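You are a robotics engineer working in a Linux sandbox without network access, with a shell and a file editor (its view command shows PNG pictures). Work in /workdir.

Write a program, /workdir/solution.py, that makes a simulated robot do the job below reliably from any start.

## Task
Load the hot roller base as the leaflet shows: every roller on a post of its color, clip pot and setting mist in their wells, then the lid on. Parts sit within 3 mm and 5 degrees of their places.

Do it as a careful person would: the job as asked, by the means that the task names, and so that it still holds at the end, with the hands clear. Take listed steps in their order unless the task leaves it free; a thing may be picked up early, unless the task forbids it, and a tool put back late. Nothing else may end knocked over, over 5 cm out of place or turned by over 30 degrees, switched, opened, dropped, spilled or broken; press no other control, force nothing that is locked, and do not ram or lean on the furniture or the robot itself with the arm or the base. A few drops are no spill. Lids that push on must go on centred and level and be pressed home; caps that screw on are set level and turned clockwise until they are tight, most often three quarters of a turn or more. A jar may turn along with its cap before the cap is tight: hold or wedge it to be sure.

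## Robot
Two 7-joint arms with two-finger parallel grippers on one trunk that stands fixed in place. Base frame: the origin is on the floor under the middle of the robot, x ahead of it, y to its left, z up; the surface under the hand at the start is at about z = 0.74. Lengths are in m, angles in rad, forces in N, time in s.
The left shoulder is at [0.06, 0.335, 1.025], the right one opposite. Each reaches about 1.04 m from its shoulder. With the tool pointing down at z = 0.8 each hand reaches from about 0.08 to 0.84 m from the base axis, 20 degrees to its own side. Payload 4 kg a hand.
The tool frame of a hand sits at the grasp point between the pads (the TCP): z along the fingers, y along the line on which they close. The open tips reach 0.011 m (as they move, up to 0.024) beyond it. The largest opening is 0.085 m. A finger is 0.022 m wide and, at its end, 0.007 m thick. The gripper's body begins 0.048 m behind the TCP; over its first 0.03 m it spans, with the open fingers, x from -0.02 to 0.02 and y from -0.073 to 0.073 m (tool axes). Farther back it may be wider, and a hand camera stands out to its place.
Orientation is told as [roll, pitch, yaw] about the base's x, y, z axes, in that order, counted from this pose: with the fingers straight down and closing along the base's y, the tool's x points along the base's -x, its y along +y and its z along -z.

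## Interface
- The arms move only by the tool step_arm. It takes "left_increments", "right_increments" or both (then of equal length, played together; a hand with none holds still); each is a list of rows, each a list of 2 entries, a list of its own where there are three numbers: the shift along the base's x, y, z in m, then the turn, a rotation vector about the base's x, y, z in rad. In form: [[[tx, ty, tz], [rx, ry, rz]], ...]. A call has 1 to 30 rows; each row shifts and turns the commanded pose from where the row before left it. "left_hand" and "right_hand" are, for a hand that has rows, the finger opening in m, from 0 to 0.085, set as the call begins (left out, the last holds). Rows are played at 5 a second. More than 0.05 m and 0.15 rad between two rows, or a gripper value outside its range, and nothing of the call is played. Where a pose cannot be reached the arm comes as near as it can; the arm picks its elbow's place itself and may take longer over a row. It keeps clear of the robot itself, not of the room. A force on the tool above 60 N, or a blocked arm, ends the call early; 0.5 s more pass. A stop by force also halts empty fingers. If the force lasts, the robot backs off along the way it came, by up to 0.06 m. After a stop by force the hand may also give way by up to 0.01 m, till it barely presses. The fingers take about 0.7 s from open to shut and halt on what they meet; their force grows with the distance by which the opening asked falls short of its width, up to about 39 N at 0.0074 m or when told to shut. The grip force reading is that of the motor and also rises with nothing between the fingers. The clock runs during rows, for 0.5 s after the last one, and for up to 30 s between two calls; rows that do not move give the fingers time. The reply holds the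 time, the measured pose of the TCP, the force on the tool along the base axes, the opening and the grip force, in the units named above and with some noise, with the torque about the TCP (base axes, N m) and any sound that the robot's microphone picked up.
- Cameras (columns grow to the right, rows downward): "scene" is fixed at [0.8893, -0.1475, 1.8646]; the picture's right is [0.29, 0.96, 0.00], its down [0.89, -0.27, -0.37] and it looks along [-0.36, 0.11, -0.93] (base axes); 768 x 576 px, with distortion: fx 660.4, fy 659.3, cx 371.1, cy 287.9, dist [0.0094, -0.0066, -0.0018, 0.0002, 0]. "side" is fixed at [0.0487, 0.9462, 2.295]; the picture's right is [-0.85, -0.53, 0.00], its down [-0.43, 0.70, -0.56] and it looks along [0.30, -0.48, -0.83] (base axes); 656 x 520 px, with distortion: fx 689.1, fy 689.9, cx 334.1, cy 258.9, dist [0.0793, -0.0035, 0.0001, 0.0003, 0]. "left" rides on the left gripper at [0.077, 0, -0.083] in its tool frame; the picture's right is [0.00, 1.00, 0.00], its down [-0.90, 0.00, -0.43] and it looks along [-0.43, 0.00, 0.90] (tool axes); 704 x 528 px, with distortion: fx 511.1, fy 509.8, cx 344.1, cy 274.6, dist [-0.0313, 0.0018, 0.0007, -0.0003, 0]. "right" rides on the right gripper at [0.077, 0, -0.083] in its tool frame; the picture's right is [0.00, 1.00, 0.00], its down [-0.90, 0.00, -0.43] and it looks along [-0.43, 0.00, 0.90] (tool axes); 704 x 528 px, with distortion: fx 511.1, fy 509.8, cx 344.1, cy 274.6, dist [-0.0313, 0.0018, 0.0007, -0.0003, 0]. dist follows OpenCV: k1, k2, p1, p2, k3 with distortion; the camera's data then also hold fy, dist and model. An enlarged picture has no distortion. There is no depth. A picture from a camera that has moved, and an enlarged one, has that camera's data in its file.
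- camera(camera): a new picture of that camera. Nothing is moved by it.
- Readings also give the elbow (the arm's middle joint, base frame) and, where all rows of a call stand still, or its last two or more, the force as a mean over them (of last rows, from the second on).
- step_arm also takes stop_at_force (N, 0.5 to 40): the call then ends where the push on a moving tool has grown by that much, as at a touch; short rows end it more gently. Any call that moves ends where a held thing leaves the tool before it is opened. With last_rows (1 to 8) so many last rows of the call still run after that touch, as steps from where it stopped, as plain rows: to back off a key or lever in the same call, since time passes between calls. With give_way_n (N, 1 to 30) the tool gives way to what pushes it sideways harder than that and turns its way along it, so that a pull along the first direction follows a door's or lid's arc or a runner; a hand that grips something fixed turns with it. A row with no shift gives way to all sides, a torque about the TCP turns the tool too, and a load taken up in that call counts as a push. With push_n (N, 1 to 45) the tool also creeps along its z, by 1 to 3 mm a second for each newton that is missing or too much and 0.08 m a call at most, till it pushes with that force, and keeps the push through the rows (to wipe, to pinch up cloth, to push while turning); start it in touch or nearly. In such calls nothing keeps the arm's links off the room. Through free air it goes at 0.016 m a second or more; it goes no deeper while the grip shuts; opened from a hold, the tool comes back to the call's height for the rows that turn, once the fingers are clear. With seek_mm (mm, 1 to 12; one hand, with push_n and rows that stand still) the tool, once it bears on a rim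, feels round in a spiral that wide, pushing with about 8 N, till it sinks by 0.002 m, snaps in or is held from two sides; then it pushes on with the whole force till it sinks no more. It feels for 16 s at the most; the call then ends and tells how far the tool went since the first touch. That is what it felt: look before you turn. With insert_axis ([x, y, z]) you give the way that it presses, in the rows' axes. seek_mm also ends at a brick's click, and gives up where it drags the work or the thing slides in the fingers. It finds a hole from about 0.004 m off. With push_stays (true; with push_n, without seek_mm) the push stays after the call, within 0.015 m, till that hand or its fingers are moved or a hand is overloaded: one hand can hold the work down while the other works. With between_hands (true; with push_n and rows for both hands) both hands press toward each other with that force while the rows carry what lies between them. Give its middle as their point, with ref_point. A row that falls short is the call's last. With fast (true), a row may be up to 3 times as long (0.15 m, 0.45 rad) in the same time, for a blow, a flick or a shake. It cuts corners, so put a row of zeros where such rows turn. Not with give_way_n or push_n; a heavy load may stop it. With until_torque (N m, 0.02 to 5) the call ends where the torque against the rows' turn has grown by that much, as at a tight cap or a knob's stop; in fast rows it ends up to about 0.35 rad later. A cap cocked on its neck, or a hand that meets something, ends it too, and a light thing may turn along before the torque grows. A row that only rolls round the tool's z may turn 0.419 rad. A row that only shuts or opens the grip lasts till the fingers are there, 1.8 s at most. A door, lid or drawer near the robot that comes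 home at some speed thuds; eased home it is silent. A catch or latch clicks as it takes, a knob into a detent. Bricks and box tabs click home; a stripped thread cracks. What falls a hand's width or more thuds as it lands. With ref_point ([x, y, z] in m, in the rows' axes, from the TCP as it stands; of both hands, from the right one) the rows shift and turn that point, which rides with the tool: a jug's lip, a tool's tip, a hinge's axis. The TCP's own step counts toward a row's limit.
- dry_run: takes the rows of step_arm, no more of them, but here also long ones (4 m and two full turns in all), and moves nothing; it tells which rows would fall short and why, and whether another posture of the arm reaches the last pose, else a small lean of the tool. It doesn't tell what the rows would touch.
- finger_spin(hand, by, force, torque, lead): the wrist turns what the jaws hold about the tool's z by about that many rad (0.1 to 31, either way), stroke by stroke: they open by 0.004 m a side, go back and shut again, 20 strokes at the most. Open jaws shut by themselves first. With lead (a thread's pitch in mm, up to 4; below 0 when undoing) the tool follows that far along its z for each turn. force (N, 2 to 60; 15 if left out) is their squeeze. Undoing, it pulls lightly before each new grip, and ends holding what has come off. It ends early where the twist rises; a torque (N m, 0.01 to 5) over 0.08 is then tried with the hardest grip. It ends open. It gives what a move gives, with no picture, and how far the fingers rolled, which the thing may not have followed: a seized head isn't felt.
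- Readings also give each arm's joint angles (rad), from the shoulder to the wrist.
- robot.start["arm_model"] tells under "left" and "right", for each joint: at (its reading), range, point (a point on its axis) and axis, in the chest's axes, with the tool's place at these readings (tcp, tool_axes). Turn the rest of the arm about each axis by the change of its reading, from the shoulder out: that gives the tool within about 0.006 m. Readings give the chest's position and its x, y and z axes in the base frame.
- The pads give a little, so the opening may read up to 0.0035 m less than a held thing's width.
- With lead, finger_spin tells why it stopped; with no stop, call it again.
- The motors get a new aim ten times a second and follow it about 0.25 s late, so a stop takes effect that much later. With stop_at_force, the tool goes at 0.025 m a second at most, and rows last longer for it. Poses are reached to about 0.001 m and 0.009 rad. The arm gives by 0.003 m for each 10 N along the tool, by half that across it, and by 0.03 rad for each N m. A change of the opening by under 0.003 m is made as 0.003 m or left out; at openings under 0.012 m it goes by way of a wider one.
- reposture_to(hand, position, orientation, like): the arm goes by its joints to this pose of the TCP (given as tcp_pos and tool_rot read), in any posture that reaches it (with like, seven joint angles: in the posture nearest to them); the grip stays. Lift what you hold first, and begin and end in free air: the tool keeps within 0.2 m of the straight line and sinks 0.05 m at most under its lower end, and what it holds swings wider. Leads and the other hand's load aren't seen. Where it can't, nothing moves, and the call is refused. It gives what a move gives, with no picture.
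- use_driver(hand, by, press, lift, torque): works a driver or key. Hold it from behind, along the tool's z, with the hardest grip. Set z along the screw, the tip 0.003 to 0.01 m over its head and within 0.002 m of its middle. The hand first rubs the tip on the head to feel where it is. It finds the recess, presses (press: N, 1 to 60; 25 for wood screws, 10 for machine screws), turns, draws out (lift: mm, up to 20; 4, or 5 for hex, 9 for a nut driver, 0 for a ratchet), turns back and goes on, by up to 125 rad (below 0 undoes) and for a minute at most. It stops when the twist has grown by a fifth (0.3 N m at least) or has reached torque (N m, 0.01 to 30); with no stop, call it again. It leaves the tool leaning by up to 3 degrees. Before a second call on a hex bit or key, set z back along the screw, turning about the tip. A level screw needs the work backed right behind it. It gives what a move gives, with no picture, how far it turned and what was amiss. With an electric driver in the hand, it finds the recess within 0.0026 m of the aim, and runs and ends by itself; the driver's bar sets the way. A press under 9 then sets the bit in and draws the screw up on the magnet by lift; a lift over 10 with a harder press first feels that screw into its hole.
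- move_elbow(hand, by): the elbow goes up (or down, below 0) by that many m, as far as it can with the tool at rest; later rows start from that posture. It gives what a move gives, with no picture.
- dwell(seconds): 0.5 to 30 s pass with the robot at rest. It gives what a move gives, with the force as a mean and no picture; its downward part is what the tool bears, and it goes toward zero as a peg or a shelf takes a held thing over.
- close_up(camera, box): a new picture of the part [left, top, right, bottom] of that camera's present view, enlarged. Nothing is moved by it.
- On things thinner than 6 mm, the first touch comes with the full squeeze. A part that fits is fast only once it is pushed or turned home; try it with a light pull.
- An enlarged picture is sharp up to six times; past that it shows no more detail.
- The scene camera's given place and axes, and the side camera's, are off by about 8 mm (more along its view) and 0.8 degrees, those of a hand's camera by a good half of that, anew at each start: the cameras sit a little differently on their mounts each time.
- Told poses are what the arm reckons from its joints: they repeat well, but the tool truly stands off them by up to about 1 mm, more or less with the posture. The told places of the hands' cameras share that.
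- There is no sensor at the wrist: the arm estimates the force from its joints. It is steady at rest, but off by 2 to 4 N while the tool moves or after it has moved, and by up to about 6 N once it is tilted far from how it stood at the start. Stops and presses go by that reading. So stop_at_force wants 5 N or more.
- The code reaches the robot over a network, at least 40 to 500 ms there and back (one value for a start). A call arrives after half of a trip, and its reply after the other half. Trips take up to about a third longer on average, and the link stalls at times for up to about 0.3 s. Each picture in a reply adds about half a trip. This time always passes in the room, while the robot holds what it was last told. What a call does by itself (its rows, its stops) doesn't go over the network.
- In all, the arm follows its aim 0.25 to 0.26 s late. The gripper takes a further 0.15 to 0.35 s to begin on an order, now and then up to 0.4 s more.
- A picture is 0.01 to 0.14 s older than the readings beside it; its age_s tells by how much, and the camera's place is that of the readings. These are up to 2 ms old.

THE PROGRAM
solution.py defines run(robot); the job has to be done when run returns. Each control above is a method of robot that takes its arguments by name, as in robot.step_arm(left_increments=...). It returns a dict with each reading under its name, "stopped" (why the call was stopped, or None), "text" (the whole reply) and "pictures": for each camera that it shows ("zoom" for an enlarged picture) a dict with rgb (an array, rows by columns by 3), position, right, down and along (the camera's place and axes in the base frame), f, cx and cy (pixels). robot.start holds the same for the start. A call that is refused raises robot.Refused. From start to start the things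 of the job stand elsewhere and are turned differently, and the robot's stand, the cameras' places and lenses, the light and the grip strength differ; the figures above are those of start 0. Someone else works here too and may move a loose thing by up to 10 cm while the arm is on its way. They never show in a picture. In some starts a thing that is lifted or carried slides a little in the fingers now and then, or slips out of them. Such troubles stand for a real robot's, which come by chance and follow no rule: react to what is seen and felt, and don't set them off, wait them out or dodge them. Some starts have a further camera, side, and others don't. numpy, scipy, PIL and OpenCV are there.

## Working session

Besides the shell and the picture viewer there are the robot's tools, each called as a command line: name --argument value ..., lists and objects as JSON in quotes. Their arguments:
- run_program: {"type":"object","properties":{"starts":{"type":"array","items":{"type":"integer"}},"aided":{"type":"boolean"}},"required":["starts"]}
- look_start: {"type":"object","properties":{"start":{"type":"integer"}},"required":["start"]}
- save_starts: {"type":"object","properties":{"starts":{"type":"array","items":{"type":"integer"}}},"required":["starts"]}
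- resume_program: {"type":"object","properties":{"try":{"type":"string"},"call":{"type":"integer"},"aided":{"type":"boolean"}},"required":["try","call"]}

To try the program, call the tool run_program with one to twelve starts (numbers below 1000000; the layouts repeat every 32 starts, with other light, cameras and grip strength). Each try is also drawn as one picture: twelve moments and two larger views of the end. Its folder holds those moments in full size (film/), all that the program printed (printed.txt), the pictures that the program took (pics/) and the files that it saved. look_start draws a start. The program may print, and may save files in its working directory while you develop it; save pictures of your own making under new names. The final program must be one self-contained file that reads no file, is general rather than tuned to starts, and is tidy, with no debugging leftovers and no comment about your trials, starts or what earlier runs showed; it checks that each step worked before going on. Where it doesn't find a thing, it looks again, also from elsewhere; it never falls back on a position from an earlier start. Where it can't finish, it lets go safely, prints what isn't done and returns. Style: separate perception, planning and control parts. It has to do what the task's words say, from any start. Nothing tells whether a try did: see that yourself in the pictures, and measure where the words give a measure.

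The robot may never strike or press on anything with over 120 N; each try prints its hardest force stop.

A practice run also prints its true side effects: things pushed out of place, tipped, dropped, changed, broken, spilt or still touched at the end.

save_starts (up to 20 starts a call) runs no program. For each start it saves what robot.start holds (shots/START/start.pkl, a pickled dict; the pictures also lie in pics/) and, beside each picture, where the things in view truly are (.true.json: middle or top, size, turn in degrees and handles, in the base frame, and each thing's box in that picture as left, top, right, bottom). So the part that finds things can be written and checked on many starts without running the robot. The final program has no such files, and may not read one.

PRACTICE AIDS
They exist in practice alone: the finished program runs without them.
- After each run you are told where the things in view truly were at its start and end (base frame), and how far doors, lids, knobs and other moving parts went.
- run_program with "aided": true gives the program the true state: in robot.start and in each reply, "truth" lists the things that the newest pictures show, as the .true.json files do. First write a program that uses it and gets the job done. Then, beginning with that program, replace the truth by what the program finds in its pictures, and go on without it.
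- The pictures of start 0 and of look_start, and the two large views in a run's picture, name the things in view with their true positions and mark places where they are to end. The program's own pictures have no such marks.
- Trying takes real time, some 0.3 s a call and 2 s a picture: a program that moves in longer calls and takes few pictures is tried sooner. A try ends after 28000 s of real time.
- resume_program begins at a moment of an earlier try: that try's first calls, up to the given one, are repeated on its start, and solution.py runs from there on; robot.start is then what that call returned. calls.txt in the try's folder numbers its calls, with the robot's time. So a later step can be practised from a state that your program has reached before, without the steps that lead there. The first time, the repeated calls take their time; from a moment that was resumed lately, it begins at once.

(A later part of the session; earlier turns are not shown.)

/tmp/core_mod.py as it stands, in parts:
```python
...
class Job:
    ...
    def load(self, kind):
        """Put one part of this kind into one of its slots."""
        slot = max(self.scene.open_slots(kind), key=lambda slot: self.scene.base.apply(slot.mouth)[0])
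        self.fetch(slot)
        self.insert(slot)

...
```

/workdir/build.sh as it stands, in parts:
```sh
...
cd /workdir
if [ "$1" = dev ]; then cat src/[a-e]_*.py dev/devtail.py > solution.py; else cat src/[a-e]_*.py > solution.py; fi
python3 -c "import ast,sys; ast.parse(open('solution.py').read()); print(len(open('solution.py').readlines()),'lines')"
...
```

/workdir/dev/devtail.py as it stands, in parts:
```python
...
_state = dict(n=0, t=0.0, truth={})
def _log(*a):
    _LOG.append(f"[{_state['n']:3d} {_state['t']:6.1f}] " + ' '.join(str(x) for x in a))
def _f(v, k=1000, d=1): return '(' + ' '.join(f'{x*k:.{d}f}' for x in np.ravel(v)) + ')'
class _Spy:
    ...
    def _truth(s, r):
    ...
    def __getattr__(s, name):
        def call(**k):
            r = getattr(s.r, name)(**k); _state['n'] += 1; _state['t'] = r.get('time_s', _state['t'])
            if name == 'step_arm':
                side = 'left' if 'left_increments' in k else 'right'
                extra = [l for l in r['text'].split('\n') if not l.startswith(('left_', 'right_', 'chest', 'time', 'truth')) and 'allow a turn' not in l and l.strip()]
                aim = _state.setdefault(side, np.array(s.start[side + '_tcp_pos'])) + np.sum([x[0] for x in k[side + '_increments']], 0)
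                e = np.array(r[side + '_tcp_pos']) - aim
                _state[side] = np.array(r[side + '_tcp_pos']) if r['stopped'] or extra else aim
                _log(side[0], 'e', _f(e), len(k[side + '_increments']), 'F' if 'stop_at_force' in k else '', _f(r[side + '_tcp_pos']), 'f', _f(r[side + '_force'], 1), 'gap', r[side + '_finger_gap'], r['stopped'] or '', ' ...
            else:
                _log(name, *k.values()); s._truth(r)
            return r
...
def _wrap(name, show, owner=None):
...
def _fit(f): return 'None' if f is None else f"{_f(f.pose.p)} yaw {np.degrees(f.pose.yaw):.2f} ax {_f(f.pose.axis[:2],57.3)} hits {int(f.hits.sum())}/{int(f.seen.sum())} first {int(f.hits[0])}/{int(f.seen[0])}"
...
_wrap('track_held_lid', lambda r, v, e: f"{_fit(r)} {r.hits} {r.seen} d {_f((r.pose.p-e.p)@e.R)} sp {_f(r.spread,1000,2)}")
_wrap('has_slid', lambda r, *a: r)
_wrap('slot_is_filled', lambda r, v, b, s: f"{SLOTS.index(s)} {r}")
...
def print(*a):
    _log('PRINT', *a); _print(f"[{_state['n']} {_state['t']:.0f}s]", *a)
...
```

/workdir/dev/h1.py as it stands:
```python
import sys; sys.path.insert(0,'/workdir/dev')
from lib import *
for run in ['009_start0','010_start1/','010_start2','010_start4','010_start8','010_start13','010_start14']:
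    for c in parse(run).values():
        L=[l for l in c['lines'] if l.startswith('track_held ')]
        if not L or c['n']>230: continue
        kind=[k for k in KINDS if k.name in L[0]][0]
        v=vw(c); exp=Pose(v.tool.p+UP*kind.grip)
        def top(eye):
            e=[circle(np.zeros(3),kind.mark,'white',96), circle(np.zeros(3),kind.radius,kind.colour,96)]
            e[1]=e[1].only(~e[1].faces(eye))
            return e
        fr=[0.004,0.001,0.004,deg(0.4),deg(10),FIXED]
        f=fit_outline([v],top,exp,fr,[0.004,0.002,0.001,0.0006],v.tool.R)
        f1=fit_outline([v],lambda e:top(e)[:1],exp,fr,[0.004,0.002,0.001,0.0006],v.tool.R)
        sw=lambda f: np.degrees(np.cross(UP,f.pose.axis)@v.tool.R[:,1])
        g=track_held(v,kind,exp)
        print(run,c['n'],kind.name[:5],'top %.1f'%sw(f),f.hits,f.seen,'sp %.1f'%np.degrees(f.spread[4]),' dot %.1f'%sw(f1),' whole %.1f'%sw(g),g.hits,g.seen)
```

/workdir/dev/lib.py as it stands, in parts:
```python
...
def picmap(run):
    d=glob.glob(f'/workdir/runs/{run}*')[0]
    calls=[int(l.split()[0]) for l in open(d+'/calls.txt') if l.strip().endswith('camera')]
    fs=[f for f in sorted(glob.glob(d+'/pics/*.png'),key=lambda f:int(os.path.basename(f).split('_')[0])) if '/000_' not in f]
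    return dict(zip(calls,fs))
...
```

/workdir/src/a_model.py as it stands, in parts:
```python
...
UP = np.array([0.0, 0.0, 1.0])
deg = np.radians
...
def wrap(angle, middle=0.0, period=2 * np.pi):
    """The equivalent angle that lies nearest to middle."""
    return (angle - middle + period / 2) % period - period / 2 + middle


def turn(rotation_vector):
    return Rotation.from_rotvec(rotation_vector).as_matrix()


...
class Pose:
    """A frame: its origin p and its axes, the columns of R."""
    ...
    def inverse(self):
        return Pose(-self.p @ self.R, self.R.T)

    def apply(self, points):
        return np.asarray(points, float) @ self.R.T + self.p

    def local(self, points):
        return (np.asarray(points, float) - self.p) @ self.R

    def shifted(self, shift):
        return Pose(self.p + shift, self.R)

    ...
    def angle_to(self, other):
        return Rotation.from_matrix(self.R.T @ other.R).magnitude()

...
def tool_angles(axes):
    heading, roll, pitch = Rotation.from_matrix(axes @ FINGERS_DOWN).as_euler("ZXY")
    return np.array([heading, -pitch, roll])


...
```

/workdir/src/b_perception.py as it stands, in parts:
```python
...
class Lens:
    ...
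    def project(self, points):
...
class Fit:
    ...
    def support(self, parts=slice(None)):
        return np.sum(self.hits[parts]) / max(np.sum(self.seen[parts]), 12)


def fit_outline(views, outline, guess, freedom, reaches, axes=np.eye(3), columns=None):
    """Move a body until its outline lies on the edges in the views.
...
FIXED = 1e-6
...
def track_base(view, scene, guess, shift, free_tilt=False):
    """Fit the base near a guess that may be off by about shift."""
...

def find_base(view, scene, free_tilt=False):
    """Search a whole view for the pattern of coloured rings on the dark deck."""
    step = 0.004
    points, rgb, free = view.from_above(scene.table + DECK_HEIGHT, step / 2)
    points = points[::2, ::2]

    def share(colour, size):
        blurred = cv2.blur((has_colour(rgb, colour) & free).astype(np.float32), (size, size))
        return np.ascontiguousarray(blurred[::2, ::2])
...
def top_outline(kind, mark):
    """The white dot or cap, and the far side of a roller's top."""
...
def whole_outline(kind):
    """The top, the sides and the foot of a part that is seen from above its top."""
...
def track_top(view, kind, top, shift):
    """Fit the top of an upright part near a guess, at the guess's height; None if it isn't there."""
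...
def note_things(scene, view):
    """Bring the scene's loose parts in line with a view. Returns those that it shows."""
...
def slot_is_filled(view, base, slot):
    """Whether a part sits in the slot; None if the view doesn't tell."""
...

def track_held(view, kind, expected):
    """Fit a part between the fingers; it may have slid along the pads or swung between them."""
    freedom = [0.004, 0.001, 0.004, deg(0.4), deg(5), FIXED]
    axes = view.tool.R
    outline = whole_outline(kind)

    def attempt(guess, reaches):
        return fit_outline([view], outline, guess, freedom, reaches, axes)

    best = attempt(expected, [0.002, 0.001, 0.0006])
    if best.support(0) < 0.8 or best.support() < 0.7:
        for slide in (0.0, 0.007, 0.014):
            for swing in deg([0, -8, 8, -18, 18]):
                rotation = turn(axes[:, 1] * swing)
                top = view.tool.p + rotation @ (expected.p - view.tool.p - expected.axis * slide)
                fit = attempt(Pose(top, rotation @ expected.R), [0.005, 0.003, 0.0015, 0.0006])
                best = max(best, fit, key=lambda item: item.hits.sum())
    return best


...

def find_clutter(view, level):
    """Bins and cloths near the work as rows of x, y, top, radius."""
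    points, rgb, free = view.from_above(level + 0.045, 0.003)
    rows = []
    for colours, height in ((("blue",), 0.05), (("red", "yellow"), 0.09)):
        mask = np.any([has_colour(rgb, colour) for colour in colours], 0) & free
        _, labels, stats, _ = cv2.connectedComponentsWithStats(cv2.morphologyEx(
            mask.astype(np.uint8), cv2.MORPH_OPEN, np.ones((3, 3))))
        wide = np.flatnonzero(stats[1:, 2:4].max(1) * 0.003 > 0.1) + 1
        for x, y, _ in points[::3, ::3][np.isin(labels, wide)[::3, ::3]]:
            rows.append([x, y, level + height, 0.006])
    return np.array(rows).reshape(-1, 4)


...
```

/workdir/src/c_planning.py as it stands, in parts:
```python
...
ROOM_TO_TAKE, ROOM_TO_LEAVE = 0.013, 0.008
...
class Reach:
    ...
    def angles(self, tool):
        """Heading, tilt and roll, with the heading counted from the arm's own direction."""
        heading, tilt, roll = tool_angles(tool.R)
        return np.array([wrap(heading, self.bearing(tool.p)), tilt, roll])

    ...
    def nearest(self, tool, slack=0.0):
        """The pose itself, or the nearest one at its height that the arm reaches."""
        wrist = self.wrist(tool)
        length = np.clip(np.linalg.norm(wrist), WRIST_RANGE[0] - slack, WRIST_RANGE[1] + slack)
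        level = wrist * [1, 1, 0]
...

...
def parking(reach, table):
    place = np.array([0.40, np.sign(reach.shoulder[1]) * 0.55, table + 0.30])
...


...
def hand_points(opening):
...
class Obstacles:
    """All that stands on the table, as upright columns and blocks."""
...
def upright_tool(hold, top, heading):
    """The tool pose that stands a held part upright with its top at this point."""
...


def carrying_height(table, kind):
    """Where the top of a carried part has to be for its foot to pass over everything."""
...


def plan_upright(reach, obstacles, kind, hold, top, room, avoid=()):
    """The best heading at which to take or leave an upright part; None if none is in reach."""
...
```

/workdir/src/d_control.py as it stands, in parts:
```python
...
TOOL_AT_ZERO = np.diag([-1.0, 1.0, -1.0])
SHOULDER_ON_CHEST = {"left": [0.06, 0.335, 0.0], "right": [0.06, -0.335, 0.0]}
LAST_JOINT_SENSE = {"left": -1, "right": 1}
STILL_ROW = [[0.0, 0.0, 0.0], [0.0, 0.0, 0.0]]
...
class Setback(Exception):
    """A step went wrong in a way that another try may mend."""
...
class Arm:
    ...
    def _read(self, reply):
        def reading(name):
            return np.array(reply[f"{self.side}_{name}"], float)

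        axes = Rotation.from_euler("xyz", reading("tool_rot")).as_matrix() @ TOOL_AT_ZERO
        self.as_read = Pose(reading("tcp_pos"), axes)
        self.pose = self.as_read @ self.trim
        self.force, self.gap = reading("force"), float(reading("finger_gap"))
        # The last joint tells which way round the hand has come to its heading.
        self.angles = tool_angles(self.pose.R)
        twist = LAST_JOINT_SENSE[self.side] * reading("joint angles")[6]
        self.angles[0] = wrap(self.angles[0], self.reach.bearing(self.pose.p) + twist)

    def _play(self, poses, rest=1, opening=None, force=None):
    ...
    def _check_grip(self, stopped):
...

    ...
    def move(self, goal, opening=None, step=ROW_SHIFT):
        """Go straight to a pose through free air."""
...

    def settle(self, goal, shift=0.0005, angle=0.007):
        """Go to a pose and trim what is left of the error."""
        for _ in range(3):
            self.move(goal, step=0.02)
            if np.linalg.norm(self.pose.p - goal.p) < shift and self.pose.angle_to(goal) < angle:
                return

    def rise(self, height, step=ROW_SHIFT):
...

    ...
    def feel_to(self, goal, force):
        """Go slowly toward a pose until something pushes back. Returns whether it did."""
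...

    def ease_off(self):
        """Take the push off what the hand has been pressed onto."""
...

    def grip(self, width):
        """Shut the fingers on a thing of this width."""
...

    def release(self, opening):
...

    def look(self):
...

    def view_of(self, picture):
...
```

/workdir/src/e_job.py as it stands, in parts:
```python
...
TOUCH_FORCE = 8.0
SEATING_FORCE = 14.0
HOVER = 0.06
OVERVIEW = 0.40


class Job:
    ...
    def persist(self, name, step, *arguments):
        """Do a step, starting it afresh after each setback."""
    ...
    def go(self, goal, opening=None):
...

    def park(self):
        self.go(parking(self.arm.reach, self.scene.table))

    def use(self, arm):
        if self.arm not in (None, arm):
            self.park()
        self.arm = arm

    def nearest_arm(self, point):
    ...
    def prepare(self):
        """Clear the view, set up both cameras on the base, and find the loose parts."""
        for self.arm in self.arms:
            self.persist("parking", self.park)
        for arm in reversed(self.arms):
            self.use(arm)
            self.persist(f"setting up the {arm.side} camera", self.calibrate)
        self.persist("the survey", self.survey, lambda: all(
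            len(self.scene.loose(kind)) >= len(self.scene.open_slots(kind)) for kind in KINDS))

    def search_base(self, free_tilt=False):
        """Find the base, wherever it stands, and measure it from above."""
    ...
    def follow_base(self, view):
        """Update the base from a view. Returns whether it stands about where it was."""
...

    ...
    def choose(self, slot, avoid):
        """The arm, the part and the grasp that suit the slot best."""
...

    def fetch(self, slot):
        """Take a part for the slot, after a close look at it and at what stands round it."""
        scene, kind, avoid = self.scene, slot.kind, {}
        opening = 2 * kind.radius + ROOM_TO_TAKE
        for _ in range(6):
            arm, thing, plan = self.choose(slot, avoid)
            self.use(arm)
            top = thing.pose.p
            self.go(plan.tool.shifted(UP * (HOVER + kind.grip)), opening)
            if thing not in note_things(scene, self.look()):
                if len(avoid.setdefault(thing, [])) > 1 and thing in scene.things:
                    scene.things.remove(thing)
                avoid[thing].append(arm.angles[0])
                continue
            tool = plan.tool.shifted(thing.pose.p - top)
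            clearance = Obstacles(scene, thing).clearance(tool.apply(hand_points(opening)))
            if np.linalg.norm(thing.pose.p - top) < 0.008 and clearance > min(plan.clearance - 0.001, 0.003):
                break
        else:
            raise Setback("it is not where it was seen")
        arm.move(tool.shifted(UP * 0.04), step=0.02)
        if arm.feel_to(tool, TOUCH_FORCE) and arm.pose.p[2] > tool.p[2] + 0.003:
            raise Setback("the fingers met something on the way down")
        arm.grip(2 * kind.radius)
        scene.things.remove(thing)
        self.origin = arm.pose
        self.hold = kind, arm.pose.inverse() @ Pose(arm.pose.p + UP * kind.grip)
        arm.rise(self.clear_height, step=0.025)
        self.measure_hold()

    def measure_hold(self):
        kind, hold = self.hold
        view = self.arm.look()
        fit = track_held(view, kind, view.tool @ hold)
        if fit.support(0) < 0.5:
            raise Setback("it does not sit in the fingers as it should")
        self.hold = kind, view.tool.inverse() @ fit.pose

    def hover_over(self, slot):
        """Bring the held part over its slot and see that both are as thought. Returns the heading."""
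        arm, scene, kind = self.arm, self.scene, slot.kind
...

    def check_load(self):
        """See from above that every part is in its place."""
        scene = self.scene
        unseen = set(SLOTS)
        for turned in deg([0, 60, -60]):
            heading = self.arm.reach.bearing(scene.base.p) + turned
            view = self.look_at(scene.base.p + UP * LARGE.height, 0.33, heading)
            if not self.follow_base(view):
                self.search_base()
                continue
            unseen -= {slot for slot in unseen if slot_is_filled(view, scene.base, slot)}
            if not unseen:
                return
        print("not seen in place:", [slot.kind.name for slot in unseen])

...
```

```bash
cd /workdir && python3 - <<'EOF'
import pickle,glob,numpy as np
for s in range(16):
    try: d=pickle.load(open(f'shots/{s}/start.pkl','rb'))
    except Exception as e: print(s,e); continue
    print(s,'L',d['left_joint angles'],d['left_tcp_pos'],'R',d['right_joint angles'],d['right_tcp_pos'])
for j in d['arm_model']['left']['joints'] if 'joints' in d['arm_model']['left'] else []: print(j)
print(d['arm_model']['left'].keys()); print(d['arm_model']['right'])
EOF
cat runs/010_start1/calls.txt | head -5
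```

```text
0 L [0.024, 0.197, -0.419, 1.538, 0.08, 1.424, 2.695] [0.4178, 0.1928, 1.0832] R [0.061, 0.597, -0.672, 1.218, 0.36, 1.442, 2.452] [0.53, -0.1181, 1.0277]
1 L [0.599, 0.403, 1.265, 1.414, -0.38, 1.597, -2.512] [0.464, 0.4225, 1.1058] R [0.705, 0.295, -0.058, 1.468, 0.019, 1.381, 2.377] [0.3744, -0.0369, 1.0584]
2 L [-0.278, 0.541, -0.918, 1.433, 0.429, 1.379, 2.492] [0.5037, 0.2028, 1.0208] R [-0.22, 0.515, -0.846, 1.372, 0.382, 1.422, 2.524] [0.5064, -0.1969, 1.04]
3 L [-0.098, 0.52, 0.651, 1.363, -0.312, 1.361, -2.391] [0.5, 0.5623, 1.0113] R [0.508, 0.489, -0.197, 1.381, 0.096, 1.283, 2.431] [0.4583, -0.0376, 0.9986]
4 L [-0.782, 0.684, -1.646, 1.471, 0.688, 1.693, 2.358] [0.4539, 0.2983, 1.0882] R [0.01, 0.354, -0.679, 1.408, 0.22, 1.456, 2.457] [0.4399, -0.1331, 1.0768]
5 L [2.286, -0.665, 1.501, 1.566, 0.665, 1.616, 2.374] [0.4583, 0.2928, 1.069] R [0.44, 0.389, -0.216, 1.213, 0.084, 1.546, 2.499] [0.4536, -0.0743, 1.0982]
6 L [-0.143, 0.349, -0.483, 1.475, 0.164, 1.358, 2.791] [0.4854, 0.244, 1.0467] R [0.07, 0.337, -0.586, 1.395, 0.185, 1.466, 2.491] [0.4408, -0.1328, 1.0816]
7 L [0.642, 0.538, 1.236, 1.567, -0.511, 1.405, -2.505] [0.4951, 0.3849, 1.0186] R [0.094, 0.382, -0.602, 1.443, 0.216, 1.384, 2.438] [0.4446, -0.1168, 1.0499]
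8 L [0.112, 0.449, 0.735, 1.421, -0.3, 1.388, -2.513] [0.4997, 0.4925, 1.0335] R [0.834, 0.379, 0.005, 1.251, -0.002, 1.511, 2.313] [0.3759, 0.0176, 1.0876]
9 L [0.529, 0.429, 0.974, 1.497, -0.358, 1.401, -2.679] [0.5, 0.3791, 1.0411] R [0.586, 0.274, -0.188, 1.471, 0.052, 1.401, 2.365] [0.3733, -0.0506, 1.0678]
10 L [0.546, 0.394, 1.117, 1.6, -0.36, 1.374, -2.529] [0.463, 0.423, 1.0382] R [0.688, 0.328, -0.087, 1.583, 0.033, 1.229, 2.361] [0.3748, -0.0352, 1.0092]
11 L [0.042, 0.358, 0.738, 1.312, -0.239, 1.559, -2.473] [0.4631, 0.5197, 1.1027] R [0.756, 0.265, 0.024, 1.358, -0.009, 1.518, 2.41] [0.3732, -0.043, 1.105]
12 L [0.321, 0.379, 0.661, 1.613, -0.243, 1.234, -2.756] [0.4901, 0.3912, 0.9992] R [0.351, 0.442, -0.375, 1.37, 0.162, 1.36, 2.414] [0.4549, -0.0658, 1.0318]
13 L [-0.073, 0.365, -0.419, 1.471, 0.148, 1.34, 2.787] [0.4908, 0.2335, 1.0381] R [-0.276, 0.49, -0.873, 1.388, 0.372, 1.433, 2.553] [0.5006, -0.2121, 1.048]
14 L [-0.464, 0.365, -0.876, 1.445, 0.279, 1.461, 2.731] [0.4711, 0.2712, 1.0776] R [0.286, 0.387, -0.41, 1.293, 0.152, 1.492, 2.461] [0.4511, -0.0892, 1.0822]
15 L [-0.117, 0.337, -0.454, 1.433, 0.147, 1.401, 2.805] [0.4859, 0.2426, 1.0624] R [-0.031, 0.539, -0.663, 1.332, 0.328, 1.381, 2.517] [0.5198, -0.1582, 1.0209]
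dict_keys(['at', 'range', 'point', 'axis', 'slides', 'tcp', 'tool_axes'])
{'at': [-0.03107, 0.53896, -0.66253, 1.33081, 0.32795, 1.38003, 2.51764], 'range': [[-3.05433, 3.05433], [-2.19911, 2.19911], [-3.05433, 3.05433], [0.03491, 2.53073], [-3.05433, 3.05433], [-2.04204, 2.04204], [-3.05433, 3.05433]], 'point': [[0.06, -0.33, -0.1284], [0.0598, -0.3354, 0.0], [0.1676, -0.3451, 0.1806], [0.2723, -0.3433, 0.3631], [0.4353, -0.2188, 0.3257], [0.5196, -0.1579, 0.3057], [0.5197, -0.1578, 0.1382]], 'axis': [[0.0, 0.0, 1.0], [0.0311, 0.9995, 0.0], [-0.513, 0.016, -0.8582], [-0.5032, 0.8044, 0.3157], [-0.7974, -0.573, 0.1891], [-0.5836, 0.812, -0.0006], [-0.0008, 0.0002, 1.0]], 'slides': [False, False, False, False, False, False, False], 'tcp': [0.5198, -0.1578, -0.0038], 'tool_axes': [[-1.0, 0.0008, -0.0008], [0.0008, 1.0, -0.0002], [0.0008, -0.0002, -1.0]]}
1 5.1 s step_arm
2 12.0 s step_arm
3 15.7 s step_arm
4 16.1 s camera
5 18.9 s step_arm
```

```bash
cd /workdir && python3 - <<'EOF'
import re
def sub(path, old, new):
    s=open(path).read(); assert s.count(old)==1,(path,old[:60],s.count(old)); open(path,'w').write(s.replace(old,new))
def between(path, start, end, new):
    s=open(path).read(); i=s.index(start); j=s.index(end,i); open(path,'w').write(s[:i]+new+s[j:])
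open('dev/ed.py','w').write('''
def sub(path, old, new):
    path='/workdir/'+path
    s=open(path).read(); assert s.count(old)==1,(path,old[:60],s.count(old)); open(path,'w').write(s.replace(old,new))
def between(path, start, end, new):
    path='/workdir/'+path
    s=open(path).read(); assert s.count(start)==1,(path,start,s.count(start)); i=s.index(start); j=s.index(end,i) if end else len(s); open(path,'w').write(s[:i]+new+s[j:])
A,B,C,D,E='src/a_model.py','src/b_perception.py','src/c_planning.py','src/d_control.py','src/e_job.py'
''')
B='src/b_perception.py'; D='src/d_control.py'; E='src/e_job.py'
between(B,'def track_held(view','def find_clutter','''def fit_in_fingers(view, outline, guess, swing, reaches):
    """Fit a part that can slide along the pads and swing between them."""
    return fit_outline([view], outline, guess, [0.004, 0.001, 0.004, deg(0.4), swing, FIXED], reaches, view.tool.R)


def track_held_top(view, kind, expected):
    """Fit the top of a part between the fingers. It tells a swing only if that is a clear one."""
    outline = top_outline(kind, kind.mark)
    best = fit_in_fingers(view, outline, expected, deg(5), [0.003, 0.0015, 0.0006])
    if best.support(0) < 0.8:
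        for slide in (-0.005, 0.0, 0.006, 0.013):
            for swing in deg([0, -15, 15]):
                rotation = turn(view.tool.R[:, 1] * swing)
                top = view.tool.p + rotation @ (expected.p - view.tool.p - expected.axis * slide)
                fit = fit_in_fingers(view, outline, Pose(top, rotation @ expected.R), deg(8),
                                     [0.005, 0.003, 0.0015, 0.0006])
                best = max(best, fit, key=lambda item: item.hits.sum())
    if best.pose.axis @ expected.axis > np.cos(deg(4)):
        best = fit_in_fingers(view, outline, Pose(best.pose.p, expected.R), FIXED, [0.001, 0.0006])
    return best


def track_held(view, kind, expected):
    """Fit a part between the fingers, down to its foot where that stands out."""
    top = track_held_top(view, kind, expected)
    whole = fit_in_fingers(view, whole_outline(kind), top.pose, deg(3), [0.003, 0.0015, 0.0006])
    return whole if whole.support(slice(len(top.hits), None)) > 0.6 and whole.hits[0] > 0.9 * top.hits[0] else top


def has_slid(view, kind, expected):
    """Whether a held part's top has left the place between the fingers where it was."""
    fit = track_held_top(view, kind, expected)
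    shift = view.project(fit.pose.p) - view.project(expected.p)
    return (fit.support(0) < 0.5 or np.linalg.norm(shift) > 3 or np.linalg.norm(fit.pose.p - expected.p) > 0.002
            or fit.pose.angle_to(expected) > deg(3))


''')
sub(D,'''        # The last joint tells which way round the hand has come to its heading.
        self.angles = tool_angles(self.pose.R)
        twist = LAST_JOINT_SENSE[self.side] * reading("joint angles")[6]
        self.angles[0] = wrap(self.angles[0], self.reach.bearing(self.pose.p) + twist)
''','''        self.joints = reading("joint angles")
        # The last joint tells which way round the hand has come to its heading.
        self.angles = tool_angles(self.pose.R)
        twist = JOINT_SENSE[self.side] * self.joints[6]
        self.angles[0] = wrap(self.angles[0], self.reach.bearing(self.pose.p) + twist)

    @property
    def wound_up(self):
        """Whether the elbow has wandered so far round that a joint may come to its end."""
        return abs(self.joints[0]) > 2.0 or abs(self.joints[2]) > 1.7 or abs(self.joints[4]) > 2.2
''')
sub(D,'LAST_JOINT_SENSE = ','JOINT_SENSE = ')
sub(D,'''    def settle(self''','''    def unwind(self, goal):
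        """Go by the joints to a pose in free air, and arrive with the elbow up."""
        sense, bearing = JOINT_SENSE[self.side], self.reach.bearing(goal.p)
        posture = [sense * bearing, 0.4, 0.0, 1.5, 0.0, 0.9, sense * (self.reach.angles(goal)[0] - bearing)]
        try:
            reply = self.robot.reposture_to(
                hand=self.side, position=goal.p.tolist(), like=[float(angle) for angle in posture],
                orientation=Rotation.from_matrix(goal.R @ TOOL_AT_ZERO).as_euler("xyz").tolist())
        except self.robot.Refused:
            self.move(goal)
            return
        self._read(reply)
        self._check_grip(reply["stopped"] or "")

    def settle(self''')
sub(E,'''    def park(self):
        self.go(parking(self.arm.reach, self.scene.table))
''','''    def park(self):
        """Take the arm out of the way, into a plain posture."""
        place = parking(self.arm.reach, self.scene.table)
        if self.arm.pose.p[2] < place.p[2] - 0.05:
            self.arm.rise(self.clear_height)
            self.arm.rise(place.p[2])
        self.arm.unwind(place)
''')
sub(E,'''        if self.arm not in (None, arm):
            self.park()
''','''        if self.arm is not arm or arm.wound_up:
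            self.park()
''')
between(E,'    def fetch(self, slot):','    def check_load','''    def fetch(self, slot):
        """Take a part for the slot, after a close look at it and at what stands round it."""
        scene, kind, avoid = self.scene, slot.kind, {}
        opening = 2 * kind.radius + ROOM_TO_TAKE
        for _ in range(8):
            arm, thing, plan = self.choose(slot, avoid)
            self.use(arm)
            top = thing.pose.p
            self.go(plan.tool.shifted(UP * (HOVER + kind.grip)), opening)
            if thing not in note_things(scene, self.look()):
                if len(avoid.setdefault(thing, [])) > 1 and thing in scene.things:
                    scene.things.remove(thing)
                avoid[thing].append(arm.angles[0])
                continue
            tool = plan.tool.shifted(thing.pose.p - top)
            clearance = Obstacles(scene, thing).clearance(tool.apply(hand_points(opening)))
            if (np.linalg.norm(thing.pose.p - top) < 0.008 and clearance > min(plan.clearance - 0.001, 0.003)
                    and self.reach_for(thing, tool)):
                break
        else:
            raise Setback("it is not where it was seen")
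        arm.grip(2 * kind.radius)
        scene.things.remove(thing)
        self.origin = arm.pose
        self.hold = kind, arm.pose.inverse() @ thing.pose
        arm.rise(self.clear_height, step=0.025)
        self.measure_hold()

    def reach_for(self, thing, tool):
        """Lower the open fingers round an upright part. Returns whether it is still there."""
        arm, kind = self.arm, thing.kind
        arm.move(tool.shifted(UP * (kind.grip + 0.032)), step=0.02)
        top = track_top(self.look(), kind, thing.pose.p, 0.002)
        if top is None or np.linalg.norm(top - thing.pose.p) > 0.003:
            return False
        if arm.feel_to(tool, TOUCH_FORCE) and arm.pose.p[2] > tool.p[2] + 0.003:
            raise Setback("the fingers met something on the way down")
        fit = track_held_top(self.look(), kind, thing.pose)
        if fit.support(0) < 0.5 or np.linalg.norm((fit.pose.p - thing.pose.p)[:2]) > 0.005:
            return False
        thing.pose = Pose(fit.pose.p)
        return True

    def measure_hold(self, track=None):
        kind, hold = self.hold
        view = self.arm.look()
        fit = (track or track_held)(view, kind, view.tool @ hold)
        if fit.support(0) < 0.5:
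            raise Setback("it does not sit in the fingers as it should")
        self.hold = kind, view.tool.inverse() @ fit.pose

    def measure_hold_aside(self, side):
        """Measure the hold beside the base, where no ring of its own colour lies behind the part."""
        arm, base = self.arm, self.scene.base
        place = base.apply([0.06 * side, 0.12 * np.sign(base.local(arm.reach.shoulder)[1]), 0])
        self.go(arm.reach.nearest(Pose([*place[:2], self.clear_height], arm.pose.R)))
        self.measure_hold()

    def sight_slot(self, slot):
        """Bring the held part up to its slot and see that both are as thought. Returns the heading."""
        arm, scene, kind = self.arm, self.scene, slot.kind
        confirmed = False
        for _ in range(6):
            hold, seat = self.hold[1], scene.base.apply(slot.seat)
            plan = plan_upright(arm.reach, Obstacles(scene, slot), kind, hold, seat, ROOM_TO_LEAVE)
            if plan is None or plan.clearance < -0.002:
                raise Setback("the hand has no room at its place")
            heading = tool_angles(plan.tool.R)[0]
            stand_off = turn(UP * heading) @ [-STAND_OFF, 0, carrying_height(scene.table, kind) - seat[2]]
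            self.go(arm.reach.nearest(plan.tool.shifted(stand_off)))
            view = self.look()
            if not (self.follow_base(view) or confirmed):
                self.search_base()
                confirmed = np.linalg.norm(scene.base.apply(slot.seat) - seat) < 0.003
            elif has_slid(arm.view_of(view.picture), kind, view.tool @ hold):
                self.measure_hold_aside(0)
            else:
                return heading
        raise Setback("it will not stay put over its place")

    def lower_into(self, slot, heading, offset):
        """Lower the held part onto its slot. Returns whether it went all the way in."""
        arm, scene, kind = self.arm, self.scene, slot.kind
        seat = scene.base.apply(slot.seat)
        depth = slot.entry + kind.height - slot.seat[2]
        tool = upright_tool(self.hold[1], seat + offset, heading)
        self.go(tool.shifted(UP * (carrying_height(scene.table, kind) - seat[2])))
        arm.settle(tool.shifted(UP * (depth + 0.007)))
        for force in (TOUCH_FORCE, SEATING_FORCE):
            arm.feel_to(tool.shifted(-UP * 0.004), force)
            self.measure_hold(track_held_top)
            tool = upright_tool(self.hold[1], seat + offset, heading)
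            short = (arm.pose @ self.hold[1]).p[2] - seat[2]
            if short < 0.003:
                return not base_has_moved(self.look(), scene)
            if short > depth - 0.004 and arm.force[2] > 4:
                break
        return False

    def insert(self, slot):
        """Put the held part into its slot, let go once it is home, and see that it sits there."""
        arm, scene, kind = self.arm, self.scene, slot.kind
        for attempt, miss in enumerate(((0, 0), (0, 0), (1, 0), (-1, 0), (0, 1), (0, -1))):
            heading = self.sight_slot(slot)
            if self.lower_into(slot, heading, turn(UP * heading) @ [*miss, 0] * 0.002):
                break
            self.measure_hold_aside((-1) ** attempt)
        else:
            raise Setback("it does not go in")
        arm.ease_off()
        arm.release(2 * kind.radius + ROOM_TO_LEAVE)
        self.hold = None
        scene.filled.add(slot)
        arm.rise(self.clear_height + 0.01, step=0.025)
        if slot_is_filled(self.look(), scene.base, slot) is False:
            scene.filled.remove(slot)
            raise Setback("it did not stay in its place")

''')
sub(E,'HOVER = 0.06\n','HOVER = 0.06\nSTAND_OFF = 0.05\n')
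sub(E,'''        for self.arm in self.arms:
            self.persist("parking", self.park)
''','''        for self.arm in self.arms:
            self.persist("parking", self.park)
''')
sub(B,'''def find_base(view''','''def base_has_moved(view, scene):
    """Whether a view shows that the base no longer stands where it stood."""
    fit = track_base(view, scene, scene.base, 0.002)
    return fit.seen.sum() > 60 and fit.support() < 0.25


def find_base(view''')
T='dev/devtail.py'
sub(T,"'gap', r[side + '_finger_gap'],","'gap', r[side + '_finger_gap'], 'j', _f(r[side + '_joint angles'],1),")
sub(T,"""                _log(name, *k.values()); s._truth(r)""","""                if name == 'reposture_to':
                    _state[k['hand']] = np.array(r[k['hand'] + '_tcp_pos'])
                    _log(name, k['hand'], _f(r[k['hand'] + '_tcp_pos']), 'j', _f(r[k['hand'] + '_joint angles'], 1), r['stopped'] or '')
                else: _log(name, *k.values()); s._truth(r)""")
sub(T,"""            r = getattr(s.r, name)(**k); _state""","""            try: r = getattr(s.r, name)(**k)
            except s.r.Refused as e:
                _log('REFUSED', name, str(e)[:200]); raise
            _state""")
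sub(T,"_wrap('has_slid'","""_wrap('track_held_top', lambda r, v, k, e: f"{k.name} {_fit(r)} d {_f((r.pose.p-e.p)@v.tool.R)}")
_wrap('base_has_moved', lambda r, v, s: f"{r} {_fit(track_base(v, s, s.base, 0.002))}")
_wrap('has_slid'""")
EOF
sed -i "s#'010_start1/',##; s#,'010_start1'##" dev/h1.py && sed -i "s#d=glob.glob(f'/workdir/runs/{run}\*')\[0\]#d='/workdir/runs/'+run#" dev/lib.py && python3 dev/h1.py | awk '{print $1,$2,$3,$4,$5,$(NF-7),$(NF-6),$(NF-5),$(NF-4),$(NF-3),$(NF-2),$(NF-1),$NF}' | sed 's/  */ /g' | cut -c1-100 | column -c 200; ./build.sh dev
```

```text
1764 linesbash: column: command not found
```

```bash
cd /workdir && python3 dev/h1.py | sed -E 's/top .* dot/dot/; s/ +/ /g' | paste - - | cut -c1-170
```

```text
009_start0 39 large dot -0.8 whole -0.1 [48 3 29] [48. 5. 29.]	009_start0 43 large dot 0.4 whole 0.9 [48 4 32] [48. 4. 32.]
009_start0 59 large dot -0.9 whole -0.1 [48 4 31] [48. 6. 31.]	009_start0 78 large dot -0.7 whole -0.1 [48 2 28] [48. 4. 30.]
009_start0 96 large dot -0.5 whole -0.0 [48 4 30] [48. 4. 30.]	009_start0 114 mediu dot -1.4 whole 0.0 [48 8 32] [48. 8. 32.]
009_start0 132 mediu dot -1.2 whole 0.1 [48 7 34] [48. 8. 34.]	009_start0 136 mediu dot -0.6 whole -0.1 [48 2 34] [48. 6. 34.]
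009_start0 154 mediu dot -1.6 whole -0.1 [48 5 34] [48. 9. 34.]	009_start0 173 mediu dot -1.1 whole 0.1 [48 2 34] [48. 10. 34.]
009_start0 192 small dot -1.8 whole -0.1 [48 9 36] [48. 15. 36.]	009_start0 210 small dot -1.5 whole -0.2 [48 15 37] [48. 15. 37.]
009_start0 229 small dot -2.9 whole -0.3 [48 0 37] [48. 15. 37.]	010_start2 47 large dot -0.9 whole 0.2 [48 3 32] [48. 3. 32.]
010_start2 63 large dot -0.7 whole 0.3 [48 3 33] [48. 3. 33.]	010_start2 79 large dot -0.9 whole 0.3 [48 4 32] [48. 4. 32.]
010_start2 97 large dot -0.4 whole 0.3 [48 3 32] [48. 6. 32.]	010_start2 115 mediu dot -1.7 whole 0.1 [48 7 35] [48. 7. 35.]
010_start2 133 mediu dot -2.2 whole 0.1 [48 8 34] [48. 8. 34.]	010_start2 152 mediu dot -1.9 whole 0.0 [48 5 35] [48. 5. 35.]
010_start2 169 mediu dot -2.1 whole 0.1 [48 9 35] [48. 9. 35.]	010_start2 188 small dot -1.5 whole 0.3 [48 15 38] [48. 15. 38.]
010_start2 206 small dot -1.3 whole 0.5 [48 12 37] [48. 12. 37.]	010_start2 224 small dot -1.4 whole 0.2 [48 9 38] [48. 15. 38.]
010_start4 37 large dot -1.0 whole 0.4 [48 7 29] [48. 7. 29.]	010_start4 53 large dot -1.3 whole 0.3 [48 11 28] [48. 11. 28.]
010_start4 72 large dot -0.9 whole 0.5 [48 8 29] [48. 12. 29.]	010_start4 91 large dot -1.3 whole 0.5 [48 17 28] [48. 17. 28.]
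010_start4 109 mediu dot -1.5 whole -0.0 [48 11] [48. 14.]	010_start4 170 mediu dot -0.8 whole 0.4 [48 15 21] [48. 15. 32.]
010_start4 188 mediu dot -2.0 whole 0.0 [48 14] [48. 15.]	010_start4 206 mediu dot -1.7 whole -0.0 [48 15] [48. 15.]
010_start4 226 mediu dot -1.8 whole -0.0 [48 15] [48. 15.]	010_start8 41 large dot -1.0 whole 0.5 [48 4 31] [48. 6. 31.]
010_start8 59 large dot -1.4 whole 0.3 [48 7 32] [48. 7. 32.]	010_start8 77 large dot -1.3 whole 0.3 [48 6 32] [48. 7. 32.]
010_start8 93 large dot -1.3 whole 0.3 [48 6 32] [48. 6. 32.]	010_start8 111 mediu dot -1.9 whole 0.1 [48 5 34] [48. 11. 34.]
010_start8 129 mediu dot -1.7 whole 0.2 [48 9 34] [48. 11. 34.]	010_start8 147 mediu dot -1.8 whole 0.6 [48 16 35] [48. 16. 35.]
010_start8 165 mediu dot -2.1 whole 0.3 [48 16 34] [48. 16. 34.]	010_start8 183 small dot -2.5 whole 0.3 [48 16 37] [48. 16. 37.]
010_start8 200 small dot -2.6 whole 0.2 [48 15 38] [48. 15. 38.]	010_start8 219 small dot -1.7 whole 0.2 [48 16 37] [48. 16. 37.]
010_start13 39 large dot -0.3 whole 0.1 [48 18 13] [48. 18. 13.]	010_start13 81 large dot -0.1 whole -0.0 [48 26] [48. 26.]
010_start13 111 large dot 0.1 whole 0.0 [48 23 13] [48. 24. 13.]	010_start14 41 large dot -1.1 whole 0.2 [48 9 30] [48. 9. 30.]
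010_start14 60 large dot -1.1 whole 0.2 [48 5 29] [48. 5. 29.]	010_start14 77 large dot -0.8 whole 0.2 [48 5 29] [48. 5. 29.]
010_start14 95 large dot -0.6 whole 0.2 [48 6 29] [48. 6. 29.]	010_start14 111 mediu dot -1.3 whole 0.3 [48 5 32] [48. 9. 32.]
010_start14 129 mediu dot -1.3 whole 0.4 [48 12 32] [48. 12. 32.]	010_start14 147 mediu dot -1.2 whole 0.4 [48 12 34] [48. 12. 34.]
010_start14 165 mediu dot -1.3 whole 0.3 [48 9 29] [48. 9. 33.]	010_start14 183 small dot -2.0 whole 0.2 [48 15 36] [48. 15. 36.]
010_start14 201 small dot -1.8 whole 0.2 [48 14 35] [48. 14. 35.]	010_start14 219 small dot -1.1 whole 0.3 [48 15 36] [48. 15. 36.]
```

run_program --starts '[1,4,5,13]' --aided true

```text
start 1: the program ran to its end; ended at 780 s after 461 calls; force stops 0; side effects: none; picture: runs/011_start1/film.png
truly, at the start (base frame, m): hot roller base middle [0.552, 0.051, 0.787], turned 159.0 degrees; large hot roller middle [0.439, 0.401, 0.771], turned 68.0 degrees; large hot roller middle [0.527, 0.444, 0.775], turned -90.0 degrees; large hot roller middle [0.619, 0.328, 0.775], turned 176.0 degrees; large hot roller middle [0.587, 0.502, 0.775], turned -90.0 degrees; medium hot roller middle [0.647, 0.444, 0.775], turned -90.0 degrees; medium hot roller middle [0.527, 0.328, 0.775], turned -90.0 degrees; medium hot roller middle [0.428, 0.537, 0.771], turned -3.0 degrees; medium hot roller middle [0.431, 0.321, 0.771], turned 32.0 degrees; small hot roller middle [0.422, 0.474, 0.771], turned 76.0 degrees; small hot roller middle [0.611, 0.4, 0.775], turned 159.0 degrees; small hot roller middle [0.548, 0.396, 0.775], turned -11.0 degrees; small hot roller middle [0.728, 0.511, 0.775], turned -18.0 degrees; clip pot middle [0.708,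 0.435, 0.768], turned 171.0 degrees; setting mist middle [0.605, 0.258, 0.776], turned -115.0 degrees; roller set lid middle [0.559, -0.313, 0.794], turned -3.0 degrees
truly, at the end (base frame, m): hot roller base middle [0.553, 0.051, 0.787], turned 159.0 degrees; large hot roller middle [0.533, 0.001, 0.817], turned -22.0 degrees; large hot roller middle [0.584, -0.021, 0.817], turned -103.0 degrees; large hot roller middle [0.48, 0.021, 0.817], turned -163.0 degrees; large hot roller middle [0.637, -0.041, 0.817], turned -144.0 degrees; medium hot roller middle [0.553, 0.052, 0.817], turned -137.0 degrees; medium hot roller middle [0.657, 0.01, 0.817], turned -159.0 degrees; medium hot roller middle [0.5, 0.072, 0.817], turned -23.0 degrees; medium hot roller middle [0.605, 0.031, 0.817], turned -84.0 degrees; small hot roller middle [0.624, 0.083, 0.817], turned -15.0 degrees; small hot roller middle [0.573, 0.103, 0.817], turned 129.0 degrees; small hot roller middle [0.52, 0.124, 0.817], turned -82.0 degrees; small hot roller middle [0.677, 0.062, 0.817], turned -97.0 degrees; clip pot middle [0.435, 0.061, 0.798], turned 122.0 degrees; setting mist middle [0.361, 0.173, 0.755], turned -109.0 degrees; roller set lid middle [0.553, 0.052, 0.828], turned -21.0 degrees
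[70 144s] the large roller: it slipped out of the fingers; trying again
[372 635s] not seen in place: ['setting mist']
[428 719s] the lid: it does not go on; trying again
[461 780s] The base is loaded and the lid is on.
calls 461 sim 780 cpu 29

start 4: the program ran to its end; ended at 551 s after 394 calls; force stops 0; side effects: none; picture: runs/011_start4/film.png
truly, at the start (base frame, m): hot roller base middle [0.564, -0.127, 0.787], turned -144.0 degrees; large hot roller middle [0.435, 0.248, 0.771], turned 94.0 degrees; large hot roller middle [0.453, 0.402, 0.771], turned -46.0 degrees; large hot roller middle [0.727, 0.221, 0.775], turned -66.0 degrees; large hot roller middle [0.462, 0.31, 0.771], turned -44.0 degrees; medium hot roller middle [0.647, 0.344, 0.775], turned -90.0 degrees; medium hot roller middle [0.527, 0.228, 0.775], turned -90.0 degrees; medium hot roller middle [0.527, 0.402, 0.775], turned -90.0 degrees; medium hot roller middle [0.527, 0.344, 0.775], turned 18.0 degrees; small hot roller middle [0.527, 0.286, 0.775], turned -90.0 degrees; small hot roller middle [0.671, 0.284, 0.775], turned -174.0 degrees; small hot roller middle [0.586, 0.268, 0.775], turned 53.0 degrees; small hot roller middle [0.604, 0.389, 0.775], turned 173.0 degrees; clip pot middle [0.713, 0.365, 0.768], turned -90.0 degrees; setting mist middle [0.545, 0.165, 0.776], turned 109.0 degrees; roller set lid middle [0.554, -0.436, 0.794], turned -180.0 degrees
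truly, at the end (base frame, m): hot roller base middle [0.564, -0.127, 0.787], turned -144.0 degrees; large hot roller middle [0.642, -0.139, 0.817], turned 68.0 degrees; large hot roller middle [0.597, -0.172, 0.817], turned -89.0 degrees; large hot roller middle [0.687, -0.105, 0.817], turned -93.0 degrees; large hot roller middle [0.551, -0.204, 0.817], turned -69.0 degrees; medium hot roller middle [0.655, -0.061, 0.817], turned -125.0 degrees; medium hot roller middle [0.609, -0.094, 0.817], turned -60.0 degrees; medium hot roller middle [0.565, -0.127, 0.817], turned -151.0 degrees; medium hot roller middle [0.519, -0.16, 0.817], turned -26.0 degrees; small hot roller middle [0.531, -0.083, 0.817], turned -125.0 degrees; small hot roller middle [0.622, -0.017, 0.817], turned 159.0 degrees; small hot roller middle [0.577, -0.05, 0.817], turned 23.0 degrees; small hot roller middle [0.486, -0.116, 0.817], turned 124.0 degrees; clip pot middle [0.494, -0.221, 0.798], turned -85.0 degrees; setting mist middle [0.452, -0.166, 0.81], turned 116.0 degrees; roller set lid middle [0.565, -0.126, 0.828], turned -143.0 degrees
[368 512s] not seen in place: ['clip pot']
[394 551s] The base is loaded and the lid is on.
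calls 394 sim 551 cpu 24

start 5: the program ran to its end; ended at 1089 s after 838 calls; force stops 0; side effects: none; picture: runs/011_start5/film.png
truly, at the start (base frame, m): hot roller base middle [0.567, 0.002, 0.787], turned -174.0 degrees; large hot roller middle [0.637, 0.336, 0.775], turned -90.0 degrees; large hot roller middle [0.564, 0.466, 0.775], turned -165.0 degrees; large hot roller middle [0.764, 0.214, 0.771], turned 98.0 degrees; large hot roller middle [0.476, 0.341, 0.771], turned 145.0 degrees; medium hot roller middle [0.697, 0.394, 0.775], turned -90.0 degrees; medium hot roller middle [0.577, 0.278, 0.775], turned -90.0 degrees; medium hot roller middle [0.502, 0.408, 0.771], turned -86.0 degrees; medium hot roller middle [0.637, 0.278, 0.775], turned -90.0 degrees; small hot roller middle [0.556, 0.328, 0.775], turned -38.0 degrees; small hot roller middle [0.697, 0.452, 0.775], turned -90.0 degrees; small hot roller middle [0.601, 0.4, 0.775], turned 180.0 degrees; small hot roller middle [0.697, 0.336, 0.775], turned -90.0 degrees; clip pot middle [0.763, 0.415, 0.768], turned -90.0 degrees; setting mist middle [0.773, 0.34, 0.78], turned 95.0 degrees; roller set lid middle [0.581, -0.304, 0.794], turned 179.0 degrees
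truly, at the end (base frame, m): hot roller base middle [0.567, 0.002, 0.787], turned -174.0 degrees; large hot roller middle [0.518, -0.059, 0.817], turned -80.0 degrees; large hot roller middle [0.685, -0.041, 0.817], turned 149.0 degrees; large hot roller middle [0.628, -0.047, 0.817], turned 79.0 degrees; large hot roller middle [0.573, -0.053, 0.817], turned 97.0 degrees; medium hot roller middle [0.512, -0.005, 0.817], turned -177.0 degrees; medium hot roller middle [0.623, 0.008, 0.817], turned -109.0 degrees; medium hot roller middle [0.567, 0.002, 0.817], turned -140.0 degrees; medium hot roller middle [0.679, 0.014, 0.817], turned -130.0 degrees; small hot roller middle [0.506, 0.05, 0.817], turned -75.0 degrees; small hot roller middle [0.673, 0.068, 0.817], turned -141.0 degrees; small hot roller middle [0.561, 0.057, 0.817], turned 138.0 degrees; small hot roller middle [0.616, 0.062, 0.817], turned -126.0 degrees; clip pot middle [0.458, -0.045, 0.798], turned -102.0 degrees; setting mist middle [0.452, 0.025, 0.81], turned 59.0 degrees; roller set lid middle [0.566, 0.002, 0.828], turned -174.0 degrees
[452 607s] the setting mist: it does not go in; trying again
[550 725s] the setting mist: it does not go in; trying again
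[640 835s] the setting mist: it does not go in; trying again
[732 947s] the setting mist: it does not go in; trying again
[810 1046s] not seen in place: ['clip pot']
[838 1088s] The base is loaded and the lid is on.
calls 838 sim 1088 cpu 38

start 13: the program ran to its end; ended at 528 s after 388 calls; force stops 0; side effects: none; picture: runs/011_start13/film.png
truly, at the start (base frame, m): hot roller base middle [0.599, -0.143, 0.787], turned -172.0 degrees; large hot roller middle [0.523, 0.299, 0.771], turned 87.0 degrees; large hot roller middle [0.661, 0.34, 0.775], turned -96.0 degrees; large hot roller middle [0.747, 0.228, 0.775], turned -90.0 degrees; large hot roller middle [0.626, 0.403, 0.775], turned 122.0 degrees; medium hot roller middle [0.719, 0.353, 0.775], turned 153.0 degrees; medium hot roller middle [0.524, 0.236, 0.771], turned -40.0 degrees; medium hot roller middle [0.547, 0.402, 0.771], turned -167.0 degrees; medium hot roller middle [0.634, 0.232, 0.775], turned 37.0 degrees; small hot roller middle [0.627, 0.286, 0.775], turned -90.0 degrees; small hot roller middle [0.747, 0.402, 0.775], turned -90.0 degrees; small hot roller middle [0.557, 0.352, 0.771], turned 173.0 degrees; small hot roller middle [0.723, 0.287, 0.775], turned -19.0 degrees; clip pot middle [0.813, 0.365, 0.768], turned -90.0 degrees; setting mist middle [0.764, 0.161, 0.776], turned 10.0 degrees; roller set lid middle [0.708, -0.42, 0.794], turned -9.0 degrees
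truly, at the end (base frame, m): hot roller base middle [0.599, -0.143, 0.787], turned -172.0 degrees; large hot roller middle [0.551, -0.206, 0.817], turned 64.0 degrees; large hot roller middle [0.661, -0.191, 0.817], turned -137.0 degrees; large hot roller middle [0.606, -0.199, 0.817], turned -101.0 degrees; large hot roller middle [0.717, -0.182, 0.817], turned 77.0 degrees; medium hot roller middle [0.709, -0.128, 0.817], turned 92.0 degrees; medium hot roller middle [0.598, -0.144, 0.817], turned -70.0 degrees; medium hot roller middle [0.543, -0.151, 0.817], turned 155.0 degrees; medium hot roller middle [0.654, -0.135, 0.817], turned 35.0 degrees; small hot roller middle [0.647, -0.082, 0.817], turned -120.0 degrees; small hot roller middle [0.591, -0.088, 0.817], turned -135.0 degrees; small hot roller middle [0.535, -0.096, 0.817], turned 125.0 degrees; small hot roller middle [0.702, -0.073, 0.817], turned -52.0 degrees; clip pot middle [0.492, -0.193, 0.798], turned -117.0 degrees; setting mist middle [0.482, -0.124, 0.81], turned -17.0 degrees; roller set lid middle [0.599, -0.143, 0.828], turned 8.0 degrees
[388 528s] The base is loaded and the lid is on.
calls 388 sim 528 cpu 24
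```

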